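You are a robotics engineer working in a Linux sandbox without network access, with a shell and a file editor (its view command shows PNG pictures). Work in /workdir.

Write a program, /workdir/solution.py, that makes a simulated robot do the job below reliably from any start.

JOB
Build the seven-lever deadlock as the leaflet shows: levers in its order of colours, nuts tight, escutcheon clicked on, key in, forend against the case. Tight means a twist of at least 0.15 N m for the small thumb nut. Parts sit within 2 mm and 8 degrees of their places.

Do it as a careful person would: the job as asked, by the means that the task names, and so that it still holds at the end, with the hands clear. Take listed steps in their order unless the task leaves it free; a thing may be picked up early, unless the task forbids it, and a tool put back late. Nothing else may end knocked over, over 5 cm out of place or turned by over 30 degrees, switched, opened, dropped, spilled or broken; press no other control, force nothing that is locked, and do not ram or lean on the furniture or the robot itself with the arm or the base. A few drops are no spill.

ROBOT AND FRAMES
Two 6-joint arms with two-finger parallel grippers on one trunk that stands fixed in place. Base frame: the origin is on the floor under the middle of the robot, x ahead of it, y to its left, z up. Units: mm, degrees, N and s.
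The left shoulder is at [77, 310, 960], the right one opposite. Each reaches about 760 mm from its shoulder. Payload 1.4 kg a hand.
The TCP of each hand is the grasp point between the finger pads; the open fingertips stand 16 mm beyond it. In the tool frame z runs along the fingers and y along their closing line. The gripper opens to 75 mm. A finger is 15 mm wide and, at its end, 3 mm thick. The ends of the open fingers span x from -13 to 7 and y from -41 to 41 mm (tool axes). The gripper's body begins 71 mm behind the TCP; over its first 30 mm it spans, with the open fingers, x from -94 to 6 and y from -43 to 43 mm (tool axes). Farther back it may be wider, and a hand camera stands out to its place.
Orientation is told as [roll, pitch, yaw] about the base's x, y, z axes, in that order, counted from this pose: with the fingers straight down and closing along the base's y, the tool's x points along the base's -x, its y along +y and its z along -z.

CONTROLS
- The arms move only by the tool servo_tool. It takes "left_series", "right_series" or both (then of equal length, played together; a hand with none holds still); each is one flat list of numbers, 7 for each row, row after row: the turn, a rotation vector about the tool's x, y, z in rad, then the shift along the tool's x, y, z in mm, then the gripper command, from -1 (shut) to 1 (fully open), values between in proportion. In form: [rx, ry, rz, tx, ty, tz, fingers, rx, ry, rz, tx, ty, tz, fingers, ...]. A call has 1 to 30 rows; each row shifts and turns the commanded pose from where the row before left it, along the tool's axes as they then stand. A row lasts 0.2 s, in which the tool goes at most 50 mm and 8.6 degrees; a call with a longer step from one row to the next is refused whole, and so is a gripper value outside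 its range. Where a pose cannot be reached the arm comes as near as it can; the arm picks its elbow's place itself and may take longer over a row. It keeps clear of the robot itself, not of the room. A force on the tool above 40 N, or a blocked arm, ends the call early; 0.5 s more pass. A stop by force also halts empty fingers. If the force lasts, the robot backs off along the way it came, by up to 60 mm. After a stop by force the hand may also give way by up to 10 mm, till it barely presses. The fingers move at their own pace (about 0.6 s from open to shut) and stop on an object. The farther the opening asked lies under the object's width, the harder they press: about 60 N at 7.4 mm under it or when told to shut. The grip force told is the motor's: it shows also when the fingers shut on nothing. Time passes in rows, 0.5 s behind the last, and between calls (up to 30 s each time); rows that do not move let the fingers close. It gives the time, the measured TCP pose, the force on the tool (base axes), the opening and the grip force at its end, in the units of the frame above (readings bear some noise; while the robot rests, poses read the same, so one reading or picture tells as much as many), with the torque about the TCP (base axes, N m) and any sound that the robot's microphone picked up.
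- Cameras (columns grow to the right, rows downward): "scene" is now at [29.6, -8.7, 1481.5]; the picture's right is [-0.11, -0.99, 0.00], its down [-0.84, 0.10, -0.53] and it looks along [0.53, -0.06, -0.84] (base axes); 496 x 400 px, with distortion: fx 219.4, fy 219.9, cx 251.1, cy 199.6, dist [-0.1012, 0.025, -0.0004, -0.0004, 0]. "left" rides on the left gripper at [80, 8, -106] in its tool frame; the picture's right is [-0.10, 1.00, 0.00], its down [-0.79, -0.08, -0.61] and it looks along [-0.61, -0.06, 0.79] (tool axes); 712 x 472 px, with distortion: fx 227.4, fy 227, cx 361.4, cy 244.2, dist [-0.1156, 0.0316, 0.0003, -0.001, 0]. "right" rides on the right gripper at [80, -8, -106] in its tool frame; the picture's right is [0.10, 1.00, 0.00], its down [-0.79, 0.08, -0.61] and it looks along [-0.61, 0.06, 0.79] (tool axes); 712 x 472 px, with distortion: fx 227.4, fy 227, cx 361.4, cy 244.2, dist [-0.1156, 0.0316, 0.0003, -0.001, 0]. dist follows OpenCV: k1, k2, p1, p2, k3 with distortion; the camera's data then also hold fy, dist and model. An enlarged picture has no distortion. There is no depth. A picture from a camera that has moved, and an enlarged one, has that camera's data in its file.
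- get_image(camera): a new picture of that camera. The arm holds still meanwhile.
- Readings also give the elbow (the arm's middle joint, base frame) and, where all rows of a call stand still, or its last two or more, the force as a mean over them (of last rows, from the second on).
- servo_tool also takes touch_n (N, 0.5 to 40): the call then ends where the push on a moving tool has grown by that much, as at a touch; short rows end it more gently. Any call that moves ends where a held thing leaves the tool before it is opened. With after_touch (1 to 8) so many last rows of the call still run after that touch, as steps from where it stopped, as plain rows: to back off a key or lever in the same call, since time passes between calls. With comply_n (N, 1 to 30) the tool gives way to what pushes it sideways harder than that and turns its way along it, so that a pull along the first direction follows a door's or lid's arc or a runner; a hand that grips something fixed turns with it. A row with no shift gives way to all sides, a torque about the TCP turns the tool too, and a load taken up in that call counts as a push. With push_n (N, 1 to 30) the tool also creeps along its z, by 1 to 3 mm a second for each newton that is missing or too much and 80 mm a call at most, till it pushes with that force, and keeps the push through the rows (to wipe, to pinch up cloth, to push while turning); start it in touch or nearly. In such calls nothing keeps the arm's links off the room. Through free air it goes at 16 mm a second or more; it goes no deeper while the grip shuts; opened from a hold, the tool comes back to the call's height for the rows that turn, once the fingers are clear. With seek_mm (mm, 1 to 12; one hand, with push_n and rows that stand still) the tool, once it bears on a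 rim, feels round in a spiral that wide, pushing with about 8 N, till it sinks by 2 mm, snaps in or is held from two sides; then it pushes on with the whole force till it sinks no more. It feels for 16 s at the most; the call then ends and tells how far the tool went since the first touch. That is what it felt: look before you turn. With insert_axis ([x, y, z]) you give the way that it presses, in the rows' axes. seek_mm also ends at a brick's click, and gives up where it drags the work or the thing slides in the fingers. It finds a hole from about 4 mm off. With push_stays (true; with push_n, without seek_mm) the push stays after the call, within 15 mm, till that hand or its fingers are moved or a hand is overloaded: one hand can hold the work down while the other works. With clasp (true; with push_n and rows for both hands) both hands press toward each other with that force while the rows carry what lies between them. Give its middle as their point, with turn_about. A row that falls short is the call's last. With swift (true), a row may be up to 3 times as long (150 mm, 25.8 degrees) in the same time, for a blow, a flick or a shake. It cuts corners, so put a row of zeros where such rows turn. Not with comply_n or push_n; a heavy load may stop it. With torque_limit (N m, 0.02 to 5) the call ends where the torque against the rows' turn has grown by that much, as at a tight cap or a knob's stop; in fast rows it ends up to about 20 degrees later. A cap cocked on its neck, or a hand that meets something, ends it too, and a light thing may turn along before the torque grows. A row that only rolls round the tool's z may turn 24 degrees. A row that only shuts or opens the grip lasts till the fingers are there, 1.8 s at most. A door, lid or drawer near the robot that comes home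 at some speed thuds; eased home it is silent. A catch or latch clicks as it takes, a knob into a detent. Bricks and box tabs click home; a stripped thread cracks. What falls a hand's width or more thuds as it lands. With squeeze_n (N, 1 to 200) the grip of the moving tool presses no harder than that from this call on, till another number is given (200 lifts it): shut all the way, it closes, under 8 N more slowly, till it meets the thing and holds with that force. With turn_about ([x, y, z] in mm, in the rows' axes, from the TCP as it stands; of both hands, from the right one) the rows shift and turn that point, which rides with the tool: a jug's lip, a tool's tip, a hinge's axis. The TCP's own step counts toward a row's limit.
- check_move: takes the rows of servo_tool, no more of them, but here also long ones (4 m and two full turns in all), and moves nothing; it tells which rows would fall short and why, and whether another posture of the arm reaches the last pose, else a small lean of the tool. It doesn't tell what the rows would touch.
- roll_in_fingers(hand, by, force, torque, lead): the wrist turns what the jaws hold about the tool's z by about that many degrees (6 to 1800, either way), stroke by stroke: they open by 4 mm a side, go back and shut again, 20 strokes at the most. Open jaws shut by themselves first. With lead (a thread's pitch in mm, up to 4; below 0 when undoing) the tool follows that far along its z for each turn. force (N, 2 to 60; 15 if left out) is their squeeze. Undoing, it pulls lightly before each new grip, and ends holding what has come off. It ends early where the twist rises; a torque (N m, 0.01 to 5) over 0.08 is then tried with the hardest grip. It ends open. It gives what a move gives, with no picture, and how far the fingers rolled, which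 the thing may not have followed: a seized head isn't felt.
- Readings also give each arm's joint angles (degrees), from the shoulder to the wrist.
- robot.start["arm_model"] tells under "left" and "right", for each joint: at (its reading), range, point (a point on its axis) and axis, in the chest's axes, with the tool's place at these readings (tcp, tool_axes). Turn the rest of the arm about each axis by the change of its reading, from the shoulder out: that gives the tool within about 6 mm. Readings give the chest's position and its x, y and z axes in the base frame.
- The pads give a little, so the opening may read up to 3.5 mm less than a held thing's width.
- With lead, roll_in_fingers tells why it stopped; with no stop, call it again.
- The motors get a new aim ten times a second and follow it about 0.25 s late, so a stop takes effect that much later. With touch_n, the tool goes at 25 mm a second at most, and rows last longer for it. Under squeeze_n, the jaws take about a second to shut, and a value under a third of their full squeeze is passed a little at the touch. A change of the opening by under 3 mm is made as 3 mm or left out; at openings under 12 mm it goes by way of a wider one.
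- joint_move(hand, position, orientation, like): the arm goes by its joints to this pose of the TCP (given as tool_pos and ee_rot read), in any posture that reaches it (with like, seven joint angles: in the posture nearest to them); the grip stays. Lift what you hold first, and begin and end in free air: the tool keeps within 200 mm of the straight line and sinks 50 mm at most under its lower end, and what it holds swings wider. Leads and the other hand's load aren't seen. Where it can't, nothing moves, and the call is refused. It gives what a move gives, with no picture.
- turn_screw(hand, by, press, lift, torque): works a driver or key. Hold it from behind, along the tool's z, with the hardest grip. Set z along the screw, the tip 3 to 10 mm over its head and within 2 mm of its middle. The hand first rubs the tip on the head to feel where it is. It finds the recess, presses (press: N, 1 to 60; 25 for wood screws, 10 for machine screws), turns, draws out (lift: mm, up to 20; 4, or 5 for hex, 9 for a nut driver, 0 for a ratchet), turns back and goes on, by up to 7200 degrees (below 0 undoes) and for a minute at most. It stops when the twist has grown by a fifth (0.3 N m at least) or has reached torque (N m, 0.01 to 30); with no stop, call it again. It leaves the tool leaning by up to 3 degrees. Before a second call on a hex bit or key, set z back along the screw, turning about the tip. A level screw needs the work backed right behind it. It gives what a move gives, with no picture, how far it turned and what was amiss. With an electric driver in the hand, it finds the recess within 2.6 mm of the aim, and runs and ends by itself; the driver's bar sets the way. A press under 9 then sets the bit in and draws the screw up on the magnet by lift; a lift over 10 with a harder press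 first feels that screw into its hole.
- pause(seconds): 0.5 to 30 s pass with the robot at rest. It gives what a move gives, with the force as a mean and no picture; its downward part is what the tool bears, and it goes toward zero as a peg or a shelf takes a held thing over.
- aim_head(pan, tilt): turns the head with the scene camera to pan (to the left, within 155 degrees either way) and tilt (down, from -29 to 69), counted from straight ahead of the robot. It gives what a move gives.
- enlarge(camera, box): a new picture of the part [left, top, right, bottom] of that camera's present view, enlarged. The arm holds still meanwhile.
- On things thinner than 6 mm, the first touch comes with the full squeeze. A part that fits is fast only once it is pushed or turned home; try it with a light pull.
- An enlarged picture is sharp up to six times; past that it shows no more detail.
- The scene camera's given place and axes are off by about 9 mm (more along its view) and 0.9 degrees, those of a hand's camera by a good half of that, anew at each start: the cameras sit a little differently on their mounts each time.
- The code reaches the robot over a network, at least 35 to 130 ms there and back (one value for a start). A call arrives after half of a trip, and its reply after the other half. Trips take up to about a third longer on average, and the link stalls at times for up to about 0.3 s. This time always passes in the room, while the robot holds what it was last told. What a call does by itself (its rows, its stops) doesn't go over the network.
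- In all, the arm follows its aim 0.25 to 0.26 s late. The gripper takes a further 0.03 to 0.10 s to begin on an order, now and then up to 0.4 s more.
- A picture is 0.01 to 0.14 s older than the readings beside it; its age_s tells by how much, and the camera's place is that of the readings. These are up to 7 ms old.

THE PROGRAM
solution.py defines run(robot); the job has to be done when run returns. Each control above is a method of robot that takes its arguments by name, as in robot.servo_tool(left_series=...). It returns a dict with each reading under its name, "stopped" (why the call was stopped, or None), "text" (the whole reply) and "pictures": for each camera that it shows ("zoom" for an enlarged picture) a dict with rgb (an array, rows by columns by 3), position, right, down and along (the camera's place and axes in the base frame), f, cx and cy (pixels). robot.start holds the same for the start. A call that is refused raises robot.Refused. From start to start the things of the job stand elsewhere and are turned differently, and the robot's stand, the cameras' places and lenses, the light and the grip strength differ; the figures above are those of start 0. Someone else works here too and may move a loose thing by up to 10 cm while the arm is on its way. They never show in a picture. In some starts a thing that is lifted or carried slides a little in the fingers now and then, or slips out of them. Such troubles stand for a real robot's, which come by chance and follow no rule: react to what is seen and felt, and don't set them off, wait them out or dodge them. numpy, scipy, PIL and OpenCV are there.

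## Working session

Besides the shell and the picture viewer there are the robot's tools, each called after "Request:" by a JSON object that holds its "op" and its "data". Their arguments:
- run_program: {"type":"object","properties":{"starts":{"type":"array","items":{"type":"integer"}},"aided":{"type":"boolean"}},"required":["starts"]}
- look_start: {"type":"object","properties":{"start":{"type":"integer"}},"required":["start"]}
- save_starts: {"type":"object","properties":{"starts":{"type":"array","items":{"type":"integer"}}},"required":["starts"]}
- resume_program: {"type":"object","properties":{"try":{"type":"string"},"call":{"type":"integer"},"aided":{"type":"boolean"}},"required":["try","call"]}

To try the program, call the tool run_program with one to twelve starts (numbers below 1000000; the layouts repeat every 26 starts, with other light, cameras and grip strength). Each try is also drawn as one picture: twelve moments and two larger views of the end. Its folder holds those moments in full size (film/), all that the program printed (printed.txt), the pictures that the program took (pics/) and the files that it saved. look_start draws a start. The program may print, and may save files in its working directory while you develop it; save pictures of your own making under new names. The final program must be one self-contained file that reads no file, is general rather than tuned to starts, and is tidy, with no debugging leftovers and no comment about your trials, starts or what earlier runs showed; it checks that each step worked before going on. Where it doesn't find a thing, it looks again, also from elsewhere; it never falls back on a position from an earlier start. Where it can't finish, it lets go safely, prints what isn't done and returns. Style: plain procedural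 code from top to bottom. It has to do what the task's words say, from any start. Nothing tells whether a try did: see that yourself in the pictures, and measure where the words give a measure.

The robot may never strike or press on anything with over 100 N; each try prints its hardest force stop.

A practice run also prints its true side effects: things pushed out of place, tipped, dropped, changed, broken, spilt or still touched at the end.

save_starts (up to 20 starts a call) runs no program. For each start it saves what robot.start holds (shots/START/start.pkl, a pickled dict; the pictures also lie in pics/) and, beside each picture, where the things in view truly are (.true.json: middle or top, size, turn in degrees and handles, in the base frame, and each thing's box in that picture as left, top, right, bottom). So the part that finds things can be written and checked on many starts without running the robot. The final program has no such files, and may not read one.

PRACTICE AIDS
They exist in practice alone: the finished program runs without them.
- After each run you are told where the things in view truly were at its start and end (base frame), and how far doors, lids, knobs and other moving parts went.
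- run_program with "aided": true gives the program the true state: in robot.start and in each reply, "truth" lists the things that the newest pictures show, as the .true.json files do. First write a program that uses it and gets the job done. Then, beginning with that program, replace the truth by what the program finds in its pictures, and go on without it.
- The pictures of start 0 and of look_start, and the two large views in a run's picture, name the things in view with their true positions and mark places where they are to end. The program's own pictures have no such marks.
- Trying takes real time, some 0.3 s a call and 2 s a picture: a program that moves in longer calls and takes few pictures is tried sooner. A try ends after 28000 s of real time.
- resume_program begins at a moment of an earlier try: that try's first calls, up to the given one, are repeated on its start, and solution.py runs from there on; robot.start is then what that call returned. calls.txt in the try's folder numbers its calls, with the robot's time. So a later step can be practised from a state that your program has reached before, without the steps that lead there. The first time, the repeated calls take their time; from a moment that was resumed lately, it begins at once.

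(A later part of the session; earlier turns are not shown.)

View /workdir/pics/m.png

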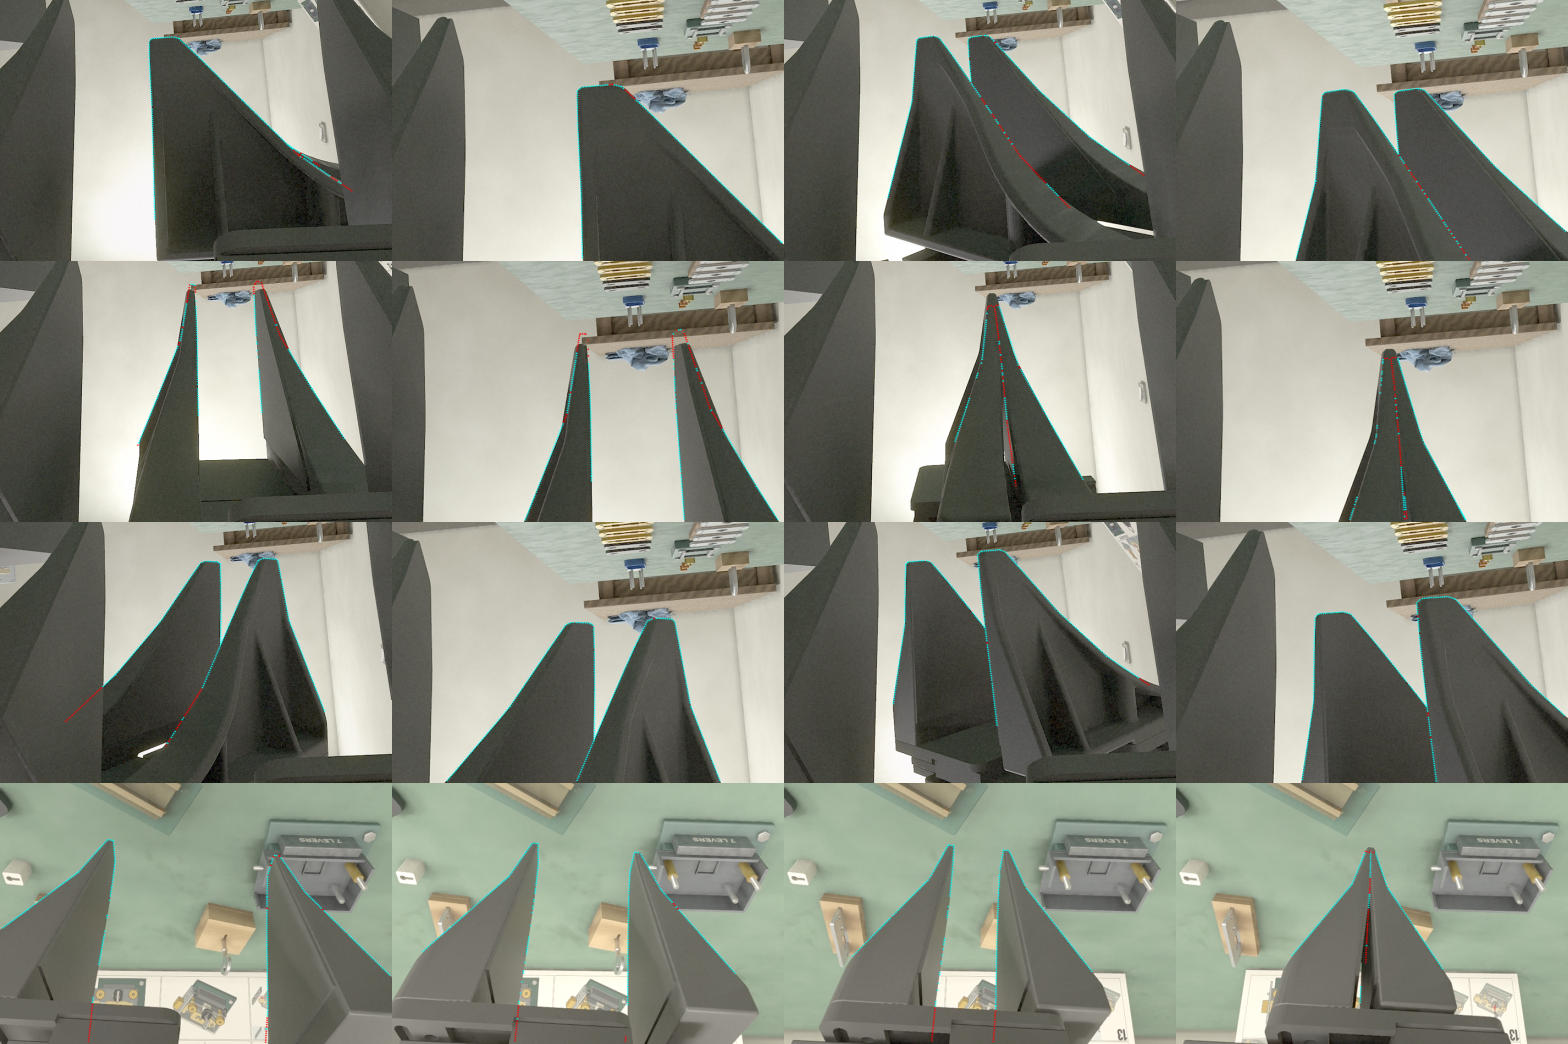

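```bash
cd /workdir && ls -la . dev runs pics 2>/dev/null | head -120
```

```text
.:
total 44
drwxr-xr-x  7 agent agent 4096 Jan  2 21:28 .
drwxr-xr-x 22 root  root  4096 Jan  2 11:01 ..
drwxr-xr-x  3 agent agent 4096 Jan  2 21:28 dev
-rw-r--r--  1 agent agent  601 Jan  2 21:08 mont.py
drwxr-xr-x  2 agent agent 4096 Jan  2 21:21 pics
drwxr-xr-x 17 agent agent 4096 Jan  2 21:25 runs
drwxr-xr-x 22 agent agent 4096 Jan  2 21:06 shots
-rw-r--r--  1 agent agent  359 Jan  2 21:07 show_truth.py
-rw-r--r--  1 agent agent 2313 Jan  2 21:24 solution.py
drwxr-xr-x  3 agent agent 4096 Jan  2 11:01 start0

dev:
total 92
drwxr-xr-x 3 agent agent 4096 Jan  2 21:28 .
drwxr-xr-x 7 agent agent 4096 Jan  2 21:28 ..
drwxr-xr-x 2 agent agent 4096 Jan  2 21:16 __pycache__
-rw-r--r-- 1 agent agent 2965 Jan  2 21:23 c1.py
-rw-r--r-- 1 agent agent 1703 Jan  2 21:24 c2.py
-rw-r--r-- 1 agent agent 2186 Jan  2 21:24 case2.pkl
-rw-r--r-- 1 agent agent 1094 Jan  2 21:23 caseT.pkl
-rw-r--r-- 1 agent agent 2492 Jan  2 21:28 dbg.py
-rw-r--r-- 1 agent agent 1795 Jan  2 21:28 f1.py
-rw-r--r-- 1 agent agent  904 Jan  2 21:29 fing.pkl
-rw-r--r-- 1 agent agent  872 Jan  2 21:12 k0.py
-rw-r--r-- 1 agent agent 3832 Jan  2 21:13 kin.py
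-rw-r--r-- 1 agent agent 2915 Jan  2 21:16 rob0.py
-rw-r--r-- 1 agent agent 8592 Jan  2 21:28 see.py
-rw-r--r-- 1 agent agent 4261 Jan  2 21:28 shape.py
-rw-r--r-- 1 agent agent  541 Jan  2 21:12 t1.py
-rw-r--r-- 1 agent agent 1286 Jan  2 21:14 t2.py
-rw-r--r-- 1 agent agent  920 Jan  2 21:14 t3.py
-rw-r--r-- 1 agent agent  718 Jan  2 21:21 t4.py
-rw-r--r-- 1 agent agent 1006 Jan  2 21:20 vw.py

pics:
total 7560
drwxr-xr-x 2 agent agent    4096 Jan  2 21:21 .
drwxr-xr-x 7 agent agent    4096 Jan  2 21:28 ..
-rw-r--r-- 1 agent agent 2321415 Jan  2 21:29 m.png
-rw-r--r-- 1 agent agent 3102226 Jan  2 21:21 m2.png
-rw-r--r-- 1 agent agent 2304380 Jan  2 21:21 m3.png

runs:
total 68
drwxr-xr-x 17 agent agent 4096 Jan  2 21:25 .
drwxr-xr-x  7 agent agent 4096 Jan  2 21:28 ..
drwxr-xr-x  4 agent agent 4096 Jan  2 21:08 002_start0
drwxr-xr-x  3 agent agent 4096 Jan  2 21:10 003_start11
drwxr-xr-x  4 agent agent 4096 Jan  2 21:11 004_start0
drwxr-xr-x  4 agent agent 4096 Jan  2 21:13 005_start0
drwxr-xr-x  4 agent agent 4096 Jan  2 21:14 005_start1
drwxr-xr-x  4 agent agent 4096 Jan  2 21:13 005_start2
drwxr-xr-x  4 agent agent 4096 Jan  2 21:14 005_start3
drwxr-xr-x  4 agent agent 4096 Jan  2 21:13 005_start4
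drwxr-xr-x  4 agent agent 4096 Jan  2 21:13 005_start5
drwxr-xr-x  4 agent agent 4096 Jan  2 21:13 005_start6
drwxr-xr-x  4 agent agent 4096 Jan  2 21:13 005_start7
drwxr-xr-x  4 agent agent 4096 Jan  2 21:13 005_start8
drwxr-xr-x  4 agent agent 4096 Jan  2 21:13 005_start9
drwxr-xr-x  4 agent agent 4096 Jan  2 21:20 006_start4
drwxr-xr-x  4 agent agent 4096 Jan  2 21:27 007_start4
```

```bash
cd /workdir && cat dev/kin.py dev/shape.py
```

```text
import numpy as np
from scipy.spatial.transform import Rotation

# ---------------------------------------------------------------- poses
FINGERS_DOWN = np.diag([-1.0, 1.0, -1.0])


def pose(p=(0, 0, 0), R=None):
    T = np.eye(4)
    T[:3, 3] = p
    if R is not None:
        T[:3, :3] = R
    return T


def rot(v):
    """Rotation matrix of a rotation vector in degrees."""
    return Rotation.from_rotvec(np.radians(v)).as_matrix()


def rotvec(R):
    return np.degrees(Rotation.from_matrix(R).as_rotvec())


def flat(x=0.0, y=0.0, z=0.0, yaw=0.0):
    return pose((x, y, z), rot((0, 0, yaw)))


def inv(T):
    return pose(-T[:3, :3].T @ T[:3, 3], T[:3, :3].T)


def apply(T, pts):
    return np.asarray(pts, float) @ T[:3, :3].T + T[:3, 3]


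def yaw_of(T):
    return np.degrees(np.arctan2(T[1, 0], T[0, 0]))


def tilt_of(T):
    return np.degrees(np.arccos(np.clip(T[2, 2], -1, 1)))


def wrap(a):
    return (a + 180.0) % 360.0 - 180.0


def gap(A, B):
    """Distance in mm and angle in degrees between two poses."""
    return np.linalg.norm(A[:3, 3] - B[:3, 3]), np.linalg.norm(rotvec(A[:3, :3].T @ B[:3, :3]))


def blend(A, B, s):
    return pose(A[:3, 3] + s * (B[:3, 3] - A[:3, 3]), A[:3, :3] @ rot(s * rotvec(A[:3, :3].T @ B[:3, :3])))


def shifted(T, d):
    return pose(T[:3, 3] + np.asarray(d, float), T[:3, :3])


# ---------------------------------------------------------------- arm kinematics
SIGN = {"left": 1.0, "right": -1.0}
Q_LOW = np.array([-148.0, -88, 2, -88, 2, -118])
Q_HIGH = np.array([173.0, 118, 175, 88, 178, 118])
SHOULDER_Z = 960.0
UPPER, FORE, FORE_BEND = 264.0, np.hypot(60, 245), np.degrees(np.arctan2(60, 245))
WRIST, HAND_Z, HAND_X = 74.0, 166.3, 44.0


def links(side, q):
    """Elbow, wrist joint, wrist centre and tool pose for the six joint angles."""
    s = SIGN[side]
    R = rot((0, 0, -s * q[0]))
    p = np.array([60.0, 300 * s, SHOULDER_Z]) + R @ (20, 0, 0)
    elbow = p + R @ rot((0, q[1], 0)) @ (0, 0, UPPER)
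    joint = elbow + R @ rot((0, q[1] + q[2], 0)) @ (-60, 0, 245)
    R = R @ rot((0, q[1] + q[2] + q[3], 0))
    centre = joint + R @ (0, 0, WRIST)
    R = R @ rot((-s * q[4], 0, 0)) @ rot((0, q[5], 0)) @ rot((90 * s, 0, 0))
    return elbow, joint, centre, pose(centre + R @ (HAND_X, 0, HAND_Z), R)


def forward(side, q):
    return links(side, q)[3]


def inverse(side, T):
    """Joint angles (elbow up) for a tool pose, and the least room left to a joint's end in degrees."""
    s = SIGN[side]
    R = T[:3, :3]
    w = T[:3, 3] - R @ (HAND_X, 0, HAND_Z) - (60.0, 300 * s, SHOULDER_Z)
    a = np.arctan2(w[1], w[0])
    c, n = np.cos(a), np.sin(a)
    L = np.array([[c, n, 0], [-n, c, 0], [0, 0, 1]]) @ R
    pitch = np.arctan2(L[0, 2], L[2, 2]) % (2 * np.pi)
    r = np.hypot(w[0], w[1]) - 20 - WRIST * np.sin(pitch)
    h = w[2] - WRIST * np.cos(pitch)
    k = (r * r + h * h - UPPER ** 2 - FORE ** 2) / (2 * UPPER * FORE)
    bend = np.arccos(np.clip(k, -1, 1))
    q1 = np.arctan2(r, h) - np.arctan2(FORE * np.sin(bend), UPPER + FORE * np.cos(bend))
    c, n = np.cos(pitch), np.sin(pitch)
    M = np.array([[c, 0, -n], [0, 1, 0], [n, 0, c]]) @ L
    q4 = np.arctan2(M[2, 2], -s * M[1, 2])
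    q5 = np.arctan2(s * M[0, 1], M[0, 0])
    q = np.degrees([-s * a, q1, bend, pitch - q1 - bend, q4, q5]) + (0, 0, FORE_BEND, -FORE_BEND, 0, 0)
    room = min((q - Q_LOW).min(), (Q_HIGH - q).min(), np.degrees(bend) - 12 if k < 1 else -12 - 100 * (k - 1))
    return q, room


def read_pose(reply, side):
    R = Rotation.from_euler("xyz", reply[side + "_ee_rot"], degrees=True).as_matrix()
    return pose(reply[side + "_tool_pos"], R @ FINGERS_DOWN)


def tool_pose(p, yaw=0.0, lean=0.0):
    """Fingers down, turned by yaw about the vertical, then leaned about their closing line."""
    return pose(p, rot((0, 0, yaw)) @ FINGERS_DOWN @ rot((0, lean, 0)))
import numpy as np
from kin import *

# ---------------------------------------------------------------- solid shapes
# A shape is a dict: "quads" (its faces, for hiding), "ends" (its edges), "sides" (the two face normals at each edge).


def circle(x, y, d, n=24, turn=0.0):
    a = np.radians(turn) + np.arange(n) * 2 * np.pi / n
    return np.stack([x + d / 2 * np.cos(a), y + d / 2 * np.sin(a)], 1)


def rect(x0, x1, y0, y1, r=0.0):
    if not r:
        return np.array([(x0, y0), (x1, y0), (x1, y1), (x0, y1)], float)
    mids = ((x0 + r, y0 + r), (x1 - r, y0 + r), (x1 - r, y1 - r), (x0 + r, y1 - r))
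    return np.concatenate([circle(x, y, 2 * r, 16, 180 + 90 * k)[:5] for k, (x, y) in enumerate(mids)])


def keyhole(y, d, width, end):
    """Outline of a keyhole: round at y, its slot reaching down to end."""
    a = np.arcsin(width / d)
    t = np.linspace(a, 2 * np.pi - a, 19) - np.pi / 2
    return np.vstack([np.stack([d / 2 * np.cos(t), y + d / 2 * np.sin(t)], 1), [(-width / 2, end), (width / 2, end)]])


def cap(rings, z, up):
    """Cuts a flat face with holes into trapezoids."""
    a = np.concatenate(rings).astype(float)
    b = np.concatenate([np.roll(r, -1, 0) for r in rings])
    xs = np.unique(np.round(a[:, 0], 3))
    quads = []
    for x0, x1 in zip(xs[:-1], xs[1:]):
        k = (a[:, 0] > (x0 + x1) / 2) != (b[:, 0] > (x0 + x1) / 2)
        y = a[k, 1:] + (np.array([x0, x1]) - a[k, :1]) * (b[k, 1:] - a[k, 1:]) / (b[k, :1] - a[k, :1])
        y = y[np.argsort(y.sum(1))]
        for lo, hi in zip(y[0::2], y[1::2]):
            quads.append([(x0, lo[0], z), (x1, lo[1], z), (x1, hi[1] + 1e-4, z), (x0, hi[0] + 1e-4, z)][::up])
    return np.array(quads).reshape(-1, 4, 3)


def loft(levels, holes=(), foot=True):
    """A solid through the (height, outline) levels, with straight holes; foot: whether its lowest rim shows as an edge."""
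    quads, ends, sides = [], [], []
    (z0, lowest), (z1, highest) = levels[0], levels[-1]
    for k, rings in enumerate([levels] + [[(z0, h), (z1, h)] for h in holes]):
        p = np.asarray(rings[0][1], float)
        way = 1 if (np.sum(p[:, 0] * np.roll(p[:, 1], -1) - p[:, 1] * np.roll(p[:, 0], -1)) > 0) == (k == 0) else -1
        rings = [np.c_[np.asarray(r, float)[::way], np.full(len(r), z)] for z, r in rings]
        below = np.tile((0.0, 0.0, -1.0), (len(p), 1))
        for i, a in enumerate(rings):
            n = np.tile((0.0, 0.0, 1.0), (len(p), 1))
            if i + 1 < len(rings):
                b = rings[i + 1]
                n = np.cross(np.roll(b, -1, 0) - a, b - np.roll(a, -1, 0))
                n /= np.linalg.norm(n, axis=1, keepdims=True)
                quads.append(np.stack([a, np.roll(a, -1, 0), np.roll(b, -1, 0), b], 1))
                ends.append(np.stack([a, b], 1))
                sides.append(np.stack([n, np.roll(n, 1, 0)], 1))
            if i or foot:
                ends.append(np.stack([a, np.roll(a, -1, 0)], 1))
                sides.append(np.stack([n, below], 1))
            below = n
    quads += [cap([lowest, *holes], z0, -1), cap([highest, *holes], z1, 1)]
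    return {"quads": np.concatenate(quads), "ends": np.concatenate(ends), "sides": np.concatenate(sides)}


def solid(outline, z0, z1, holes=(), foot=True):
    return loft([(z0, outline), (z1, outline)], holes, foot)


def block(x0, x1, y0, y1, z0, z1, foot=True):
    return solid(rect(x0, x1, y0, y1), z0, z1, foot=foot)


def pin(x, y, d, z0, z1, tip, taper):
    return loft([(z0, circle(x, y, d)), (z1 - taper, circle(x, y, d)), (z1, circle(x, y, tip))])


def cushion(x0, x1, y0, y1, z0, z1, r):
    """A block with rounded edges."""
    steps = ((z0, 0), (z1 - r, 0), (z1 - 0.5 * r, 0.134 * r), (z1 - 0.134 * r, 0.5 * r), (z1, 0.95 * r))
    return loft([(z, rect(x0 + e, x1 - e, y0 + e, y1 - e, r - e)) for z, e in steps])


def join(*shapes):
    return {k: np.concatenate([s[k] for s in shapes]) for k in ("quads", "ends", "sides")}


def placed(shape, T):
    return {"quads": apply(T, shape["quads"]), "ends": apply(T, shape["ends"]), "sides": shape["sides"] @ T[:3, :3].T}


def plain(shape):
    """The shape as something that only hides what is behind it."""
    return {"quads": shape["quads"], "ends": shape["ends"][:0], "sides": shape["sides"][:0]}
```

```bash
cd /workdir && cat dev/see.py dev/dbg.py dev/vw.py dev/rob0.py
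```

```text
import cv2
import numpy as np
from kin import *
from shape import *

# ---------------------------------------------------------------- fitting shapes to pictures
# A view is an enlarged picture with its pinhole data, its edge gradients and the camera's pose as read.


def make_view(pic):
    tone = np.log(pic["rgb"].astype(np.float32) + 25.0)
    view = {"rgb": pic["rgb"], "f": pic["f"], "c": np.array([pic["cx"], pic["cy"]]), "size": np.array(pic["rgb"].shape[1::-1])}
    u, _, vt = np.linalg.svd(np.stack([pic["right"], pic["down"], pic["along"]], 1))
    view["pose"] = pose(pic["position"], u @ vt)
    for name, sigma in (("fine", 1.0), ("coarse", 1.8)):
        g = cv2.GaussianBlur(tone, (0, 0), sigma)
        gx, gy = (cv2.Sobel(g, cv2.CV_32F, i, 1 - i, ksize=3, scale=sigma / 8) for i in (1, 0))
        tensor = np.stack([(gx * gx).sum(2), (gx * gy).sum(2), (gy * gy).sum(2)], 2)
        noise = np.sqrt(np.median(tensor[..., 0] + tensor[..., 2]))
        view[name] = tensor / (0.008 + 2 * noise) ** 2
    return view


def pixels(view, P):
    return P[..., :2] / np.maximum(P[..., 2:], 1e-3) * view["f"] + view["c"]


def hidden(P, quads, slack=0.3):
    """Which of the points (camera frame) lie behind one of the faces."""
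    n = np.cross(quads[:, 2] - quads[:, 0], quads[:, 3] - quads[:, 1])
    d = np.einsum("ij,ij->i", n, quads[:, 0])
    uv = quads[..., :2] / np.maximum(quads[..., 2:], 1e-3)
    at = P[:, :2] / P[:, 2:]
    keep = (d < 0) & (uv.max(1) > at.min(0)).all(1) & (uv.min(1) < at.max(0)).all(1)
    quads, n, d = quads[keep], n[keep], d[keep]
    walls = np.cross(quads, np.roll(quads, -1, 1))
    near = P * (1 - slack / np.linalg.norm(P, axis=1, keepdims=True))
    i, j = np.nonzero((P @ walls[:, 0].T <= 0) & (P @ walls[:, 2].T <= 0))
    hit = (np.einsum("ikj,ij->ik", walls[j][:, 1::2], P[i]) <= 0).all(1) & (np.einsum("ij,ij->i", near[i], n[j]) < d[j])
    out = np.zeros(len(P), bool)
    out[i[hit]] = True
    return out


def outline(view, shape, T, screens=None, step=4.0, margin=3.0):
    """Points along the shape's edges that show in the view: edge numbers and fractions along them."""
    ends, sides = apply(T, shape["ends"]), shape["sides"] @ T[:3, :3].T
    ray = ends.mean(1)
    facing = -np.einsum("ijk,ik->ij", sides, ray / np.linalg.norm(ray, axis=1, keepdims=True))
    sharp = np.einsum("ij,ij->i", sides[:, 0], sides[:, 1]) < shape.get("crease", 0.8)
    shown = (facing.max(1) > 0) & (sharp | (facing.min(1) <= 0)) & (ends[..., 2].min(1) > 15)
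    length = np.linalg.norm(np.diff(pixels(view, ends), axis=1)[:, 0], axis=1) * shown
    total = np.cumsum(length)
    at = np.arange(step / 2, total[-1], step)
    edge = np.searchsorted(total, at)
    part = 1 - (total[edge] - at) / length[edge]
    P = ends[edge, 0] + part[:, None] * (ends[edge, 1] - ends[edge, 0])
    uv = pixels(view, P)
    keep = ((uv > margin) & (uv < view["size"] - 1 - margin)).all(1)
    edge, part, P = edge[keep], part[keep], P[keep]
    if len(P):
        quads = apply(T, shape["quads"])
        keep = ~hidden(P, quads if screens is None else np.concatenate([quads, screens]))
        edge, part = edge[keep], part[keep]
    return edge, part


def edge_points(shape, edge, part):
    a, b = shape["ends"][edge, 0], shape["ends"][edge, 1]
    return a + part[:, None] * (b - a), (b - a) / np.linalg.norm(b - a, axis=1, keepdims=True)


def project_edges(view, T, X, along):
    """Camera points, pixels and picture normals of edge points."""
    P = apply(T, X)
    uv = pixels(view, P)
    t = pixels(view, P + 0.05 * along @ T[:3, :3].T) - uv
    t /= np.maximum(np.linalg.norm(t, axis=1, keepdims=True), 1e-9)
    return P, uv, np.stack([-t[:, 1], t[:, 0]], 1)


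def across(tensor, nx, ny):
    """Strength of the picture's edges that run square to the normal."""
    return np.sqrt(np.maximum((tensor[..., 0] - tensor[..., 2]) * (nx * nx - ny * ny) + 4 * tensor[..., 1] * nx * ny, 0))


def nearest_edges(view, uv, n, reach):
    """For each point, the offset along its normal to the likeliest edge, and that edge's weight."""
    s = np.arange(-np.ceil(2.5 * reach) - 1, np.ceil(2.5 * reach) + 1.5)
    at = (uv[:, None] + s[None, :, None] * n[:, None]).astype(np.float32)
    e = across(cv2.remap(view["coarse" if reach > 3 else "fine"], at[..., 0], at[..., 1], cv2.INTER_LINEAR), n[:, :1], n[:, 1:])
    left, mid, right = e[:, :-2], e[:, 1:-1], e[:, 2:]
    off = s[1:-1] + np.clip(0.5 * (left - right) / np.minimum(left - 2 * mid + right, -1e-6), -0.5, 0.5)
    weight = mid ** 2 / (mid ** 2 + 2.0) * ((mid > left) & (mid >= right) & (mid > 0.5)) * np.exp(-0.5 * (off / reach) ** 2)
    best = weight.argmax(1)[:, None]
    return np.take_along_axis(off, best, 1)[:, 0], np.take_along_axis(weight, best, 1)[:, 0]


def edge_jacobian(view, T, P, n, centre):
    """Change of each point's offset with a turn (degrees, about centre) and a shift of the shape, in its own axes."""
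    g = np.c_[n, -np.einsum("ij,ij->i", n, P[:, :2] / P[:, 2:])] * view["f"] / P[:, 2:] @ T[:3, :3]
    return np.c_[np.radians(np.cross(apply(inv(T), P) - centre, g)), g]


def refine(view, shape, T, prior, spread, screens=None, reaches=(6, 4, 2.5, 1.5, 1.0)):
    """Moves the shape's pose T (camera frame) onto the picture's edges.

    spread: how far it may be from prior, as turns about and shifts along the shape's axes.
    Gives the pose and the share of its outline that was found.
    """
    centre = (shape["ends"].min((0, 1)) + shape["ends"].max((0, 1))) / 2
    stiff = 1 / np.asarray(spread, float) ** 2
    score = 0.0
    for k, reach in enumerate(reaches):
        if k % 2 == 0:
            X, along = edge_points(shape, *outline(view, shape, T, screens))
        if len(X) < 20:
            return T, 0.0
        for _ in range(3):
            P, uv, n = project_edges(view, T, X, along)
            off, w = nearest_edges(view, uv, n, reach)
            J = edge_jacobian(view, T, P, n, centre)
            score = w.mean()
            w = w / (12 * reach ** 2)
            D = inv(T) @ prior
            pull = np.r_[rotvec(D[:3, :3]), apply(D, centre) - centre]
            d = np.linalg.solve(J.T @ (J * w[:, None]) + np.diag(stiff), J.T @ (w * off) + stiff * pull)
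            R = rot(d[:3])
            T = T @ pose(centre - R @ centre + d[3:], R)
    return T, score


def edge_maps(view, shrink):
    """For 12 directions, how well an edge of that direction shows near each place of the shrunk picture."""
    key = ("maps", shrink)
    if key not in view:
        maps = []
        for a in np.arange(12) * np.pi / 12:
            e = across(view["coarse"], np.float32(np.cos(a)), np.float32(np.sin(a)))
            e = cv2.dilate(e * e / (e * e + 4), np.ones((shrink, shrink), np.uint8))[::shrink, ::shrink]
            maps.append(e - 0.6 * cv2.blur(e, (9, 9)))
        view[key] = np.stack(maps)
    return view[key]


def slide_search(view, shape, T, radius, screens=None, shrink=3, keep=2):
    """Slides the shape's outline over the picture by up to radius mm; gives the best (score, pose) pairs."""
    X, along = edge_points(shape, *outline(view, shape, T, screens, step=2.0 * shrink, margin=-40))
    if len(X) < 12:
        return []
    P, uv, n = project_edges(view, T, X, along)
    mid = P.mean(0)
    r = int(np.ceil(radius * view["f"] / mid[2] / shrink)) + 1
    pad = 2 * r + 16
    maps = np.pad(edge_maps(view, shrink), ((0, 0), (pad, pad), (pad, pad)))
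    way = np.round(np.arctan2(n[:, 1], n[:, 0]) / np.pi * 12).astype(int) % 12
    total = np.zeros((2 * r + 1, 2 * r + 1), np.float32)
    for k, (u, v) in zip(way, np.round(uv / shrink).astype(int) + pad - r):
        total += maps[k, v:v + 2 * r + 1, u:u + 2 * r + 1]
    found = []
    for _ in range(keep):
        v, u = np.unravel_index(total.argmax(), total.shape)
        seen = mid + np.array([u - r, v - r, 0]) * shrink * mid[2] / view["f"]
        axis = np.cross(mid, seen) / np.linalg.norm(mid) / np.linalg.norm(seen)
        found.append((total[v, u] / len(X), pose(R=rot(np.degrees(axis))) @ T))
        total[max(v - 3, 0):v + 4, max(u - 3, 0):u + 4] = -1e9
    return found


def search(view, shape, guesses, radius, spread, screens=None, tries=4):
    """The best fit of the shape from any of the guessed poses, each up to radius mm off across the line of sight."""
    found = sorted((c for T in guesses for c in slide_search(view, shape, T, radius, screens)), key=lambda c: -c[0])
    fits = [refine(view, shape, T, T, spread, screens) for _, T in found[:tries]]
    return max(fits, key=lambda fit: fit[1], default=(guesses[0], 0.0))
from see import *
from vw import sheet,pics,gamma
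np.set_printoptions(precision=2,suppress=True,linewidth=170)
def draw(view,shape,T,screens=None,im=None,sc=1,col=None,g=0.7):
    if im is None: im=cv2.resize(gamma(view['rgb'],g),None,fx=sc,fy=sc,interpolation=cv2.INTER_CUBIC)
    X,al=edge_points(shape,*outline(view,shape,T,screens,step=4))
    if not len(X): return im
    P,uv,n=project_edges(view,T,X,al); off,w=nearest_edges(view,uv,n,1.0)
    for p,ww in zip(uv,w):
        q=(p+0.5)*sc-0.5
        cv2.circle(im,(int(q[0]*16),int(q[1]*16)),12,col or ((0,255,255) if ww>0.3 else (255,0,0)),-1,cv2.LINE_AA,4)
    return im
def calibrate(build,par,free,obs,iters=(6,4,3,2,1.5,1.2,1,1),sig=1.5,spread=(5,5,5,10,10,10)):
    """obs: list of [view,T,screens(,key)]; adjusts par (dict) in place"""
    p0=dict(par); keys={o[3] if len(o)>3 else None for o in obs}; pri=[o[1] for o in obs]
    mk=lambda p:{k:(build(p) if k is None else build(p,k)) for k in keys}
    for reach in iters:
        SH=mk(par); SHS=[mk({**par,k:par[k]+0.01}) for k in free]
        H=np.diag([1/sig**2]*len(free)); b=np.array([(p0[k]-par[k])/sig**2 for k in free])
        for o,pr in zip(obs,pri):
            v,T,scr=o[:3]; key=o[3] if len(o)>3 else None; sh=SH[key]
            T,s=refine(v,sh,T,pr,spread,scr,(reach,)); o[1]=T
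            e,pt=outline(v,sh,T,scr); X,al=edge_points(sh,e,pt)
            if len(X)<20: continue
            P,uv,n=project_edges(v,T,X,al); off,w=nearest_edges(v,uv,n,reach); w=w/(4*reach**2)
            J=edge_jacobian(v,T,P,n,np.zeros(3))
            K=np.stack([((pixels(v,apply(T,edge_points(s2[key],e,pt)[0]))-uv)*n).sum(1)/0.01 for s2 in SHS],1)
            A=np.linalg.inv(J.T@(J*w[:,None])+np.diag(1/np.array(spread,float)**2)); B=J.T@(K*w[:,None])
            H=H+K.T@(K*w[:,None])-B.T@A@B; b=b+K.T@(w*off)-B.T@A@(J.T@(w*off))
        d=np.linalg.solve(H,b)
        for k,x in zip(free,d): par[k]+=x
    sd=np.sqrt(np.diag(np.linalg.inv(H)))
    SH=mk(par)
    for o in obs:
        o[1],s=refine(o[0],SH[o[3] if len(o)>3 else None],o[1],o[1],spread,o[2],(1.5,1,1)); print(round(s,2),end=' ')
    print(); print(', '.join(f'{k}={par[k]:.2f}'+(f'({s:.1f})' if s>0.15 else '') for k,s in zip(free,sd)))
    return SH.get(None,SH)
def pnp(view,X,uv):
    K=np.array([[view['f'],0,view['c'][0]],[0,view['f'],view['c'][1]],[0,0,1]])
    ok,r,t=cv2.solvePnP(np.array(X,float),np.array(uv,float),K,None,flags=cv2.SOLVEPNP_SQPNP)
    return pose(t.ravel(),cv2.Rodrigues(r)[0])
import sys,pickle,cv2,numpy as np
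def sheet(ims,cols,out='/workdir/pics/m.png',sc=1.0,labels=None):
    ims=[cv2.resize(i,None,fx=sc,fy=sc,interpolation=cv2.INTER_CUBIC if sc>1 else cv2.INTER_AREA) if sc!=1 else i for i in ims]
    h=max(i.shape[0] for i in ims); w=max(i.shape[1] for i in ims)
    M=np.zeros(((len(ims)+cols-1)//cols*h,cols*w,3),np.uint8)
    for k,i in enumerate(ims):
        r,c=divmod(k,cols); M[r*h:r*h+i.shape[0],c*w:c*w+i.shape[1]]=i
        if labels: cv2.putText(M,str(labels[k]),(c*w+3,r*h+14),0,0.5,(255,255,0),1)
    cv2.imwrite(out,M[:,:,::-1])
def pics(run): return [None]+[e for e in pickle.load(open(f'/workdir/runs/{run}/log.pkl','rb')) if e['kind']=='pic']
def gamma(im,g=0.6): return (255*(im/255.)**g).astype(np.uint8)
if __name__=='__main__':
    P=pics(sys.argv[1]); ids=[int(a) for a in sys.argv[5:]]
    sheet([gamma(P[i]['pic']['rgb'],0.7) for i in ids],int(sys.argv[3]),'/workdir/pics/'+sys.argv[2]+'.png',float(sys.argv[4]),[f"{i} {P[i]['tag']}" for i in ids])
import pickle, numpy as np
from kin import *
S={}
LOG=[]
def init(robot):
    S['robot']=robot; S['r']=robot.start
    S['cmd']={s:read_pose(robot.start,s) for s in SIGN}
    S['grip']={s:min(1,robot.start[s+'_opening']/37.5-1) for s in SIGN}
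    S['n']=0
def save():
    pickle.dump(LOG,open('log.pkl','wb'))
def rows_to(side,path,grip):
    out=[];C=S['cmd'][side]
    for T in path:
        D=inv(C)@T
        out+=[*np.radians(rotvec(D[:3,:3])),*D[:3,3],grip]; C=T
    S['cmd'][side]=C
    return [float(x) for x in out]
def servo(paths,tag='',**kw):
    a={s+'_series':rows_to(s,p,S['grip'][s]) for s,p in paths.items()}
    r=S['robot'].servo_tool(**a,**kw); S['r']=r
    LOG.append(dict(kind='move',tag=tag,cmd={s:S['cmd'][s].copy() for s in SIGN},kw=kw,n=len(list(paths.values())[0]),r={k:v for k,v in r.items() if k not in('pictures',)}))
    return r
def go(targets,tag='',mm=30,deg=7,hold=0,**kw):
    n=1
    for s,T in targets.items():
        d,a=gap(S['cmd'][s],T); n=max(n,int(np.ceil(d/mm)),int(np.ceil(a/deg)))
    P={s:[blend(S['cmd'][s],T,(i+1)/n) for i in range(n)]+[T]*hold for s,T in targets.items()}
    for i in range(0,n+hold,30):
        r=servo({s:p[i:i+30] for s,p in P.items()},tag,**kw)
    return r
def shot(cam,box=None,tag=''):
    r=S['robot'].get_image(camera=cam) if box is None else S['robot'].enlarge(camera=cam,box=[int(b) for b in box])
    p=r['pictures'][cam if box is None else 'zoom']; S['n']+=1
    LOG.append(dict(kind='pic',tag=tag,cam=cam,box=box,pic=p,truth=r.get('truth'),r={k:v for k,v in S['r'].items() if k not in('pictures','truth')}))
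    return p
def project(p,X):
    d=np.asarray(X,float)-p['position']; z=d@p['along']; x=d@p['right']/z; y=d@p['down']/z
    if 'dist' in p:
        k1,k2,p1,p2,k3=p['dist']; r2=x*x+y*y; g=1+k1*r2+k2*r2*r2
        x,y=x*g+2*p1*x*y+p2*(r2+2*x*x),y*g+p1*(r2+2*y*y)+2*p2*x*y
    return np.stack([p['f']*x+p['cx'],p.get('fy',p['f'])*y+p['cy']],-1)
def zoom_on(side,X,half,tag):
    """zoom of hand camera round world point X"""
    T=read_pose(S['r'],side); p0=S['robot'].start['pictures'][side]; T0=read_pose(S['robot'].start,side)
    D=T@inv(T0); p=dict(p0); p['position']=apply(D,p0['position'])
    for k in('right','down','along'): p[k]=D[:3,:3]@p0[k]
    u=project(p,X); h=half*p['f']/((np.array(X)-p['position'])@p['along'])
    w=max(h*1.5,60);h=w/1.5
    u=np.clip(u,[w,h],[712-w,472-h])
    return shot(side,[u[0]-w,u[1]-h,u[0]+w,u[1]+h],tag)
def view(side,X,yaw,lean,off,half,tag,safe=860):
    T=tool_pose((0,0,0),yaw,lean); T[:3,3]=np.array(X)-T[:3,:3]@np.array(off,float)
    room=inverse(side,T)[1]
    if room<-3: print('unreachable',tag,yaw,lean,room); return
    C=S['cmd'][side]
    if np.linalg.norm(C[:2,3]-T[:2,3])>40 or gap(C,T)[1]>20:
        go({side:shifted(C,(0,0,max(0,safe-C[2,3])))}); go({side:shifted(T,(0,0,max(0,safe-T[2,3])))})
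    go({side:T},tag,hold=2)
    return zoom_on(side,X,half,tag)
```

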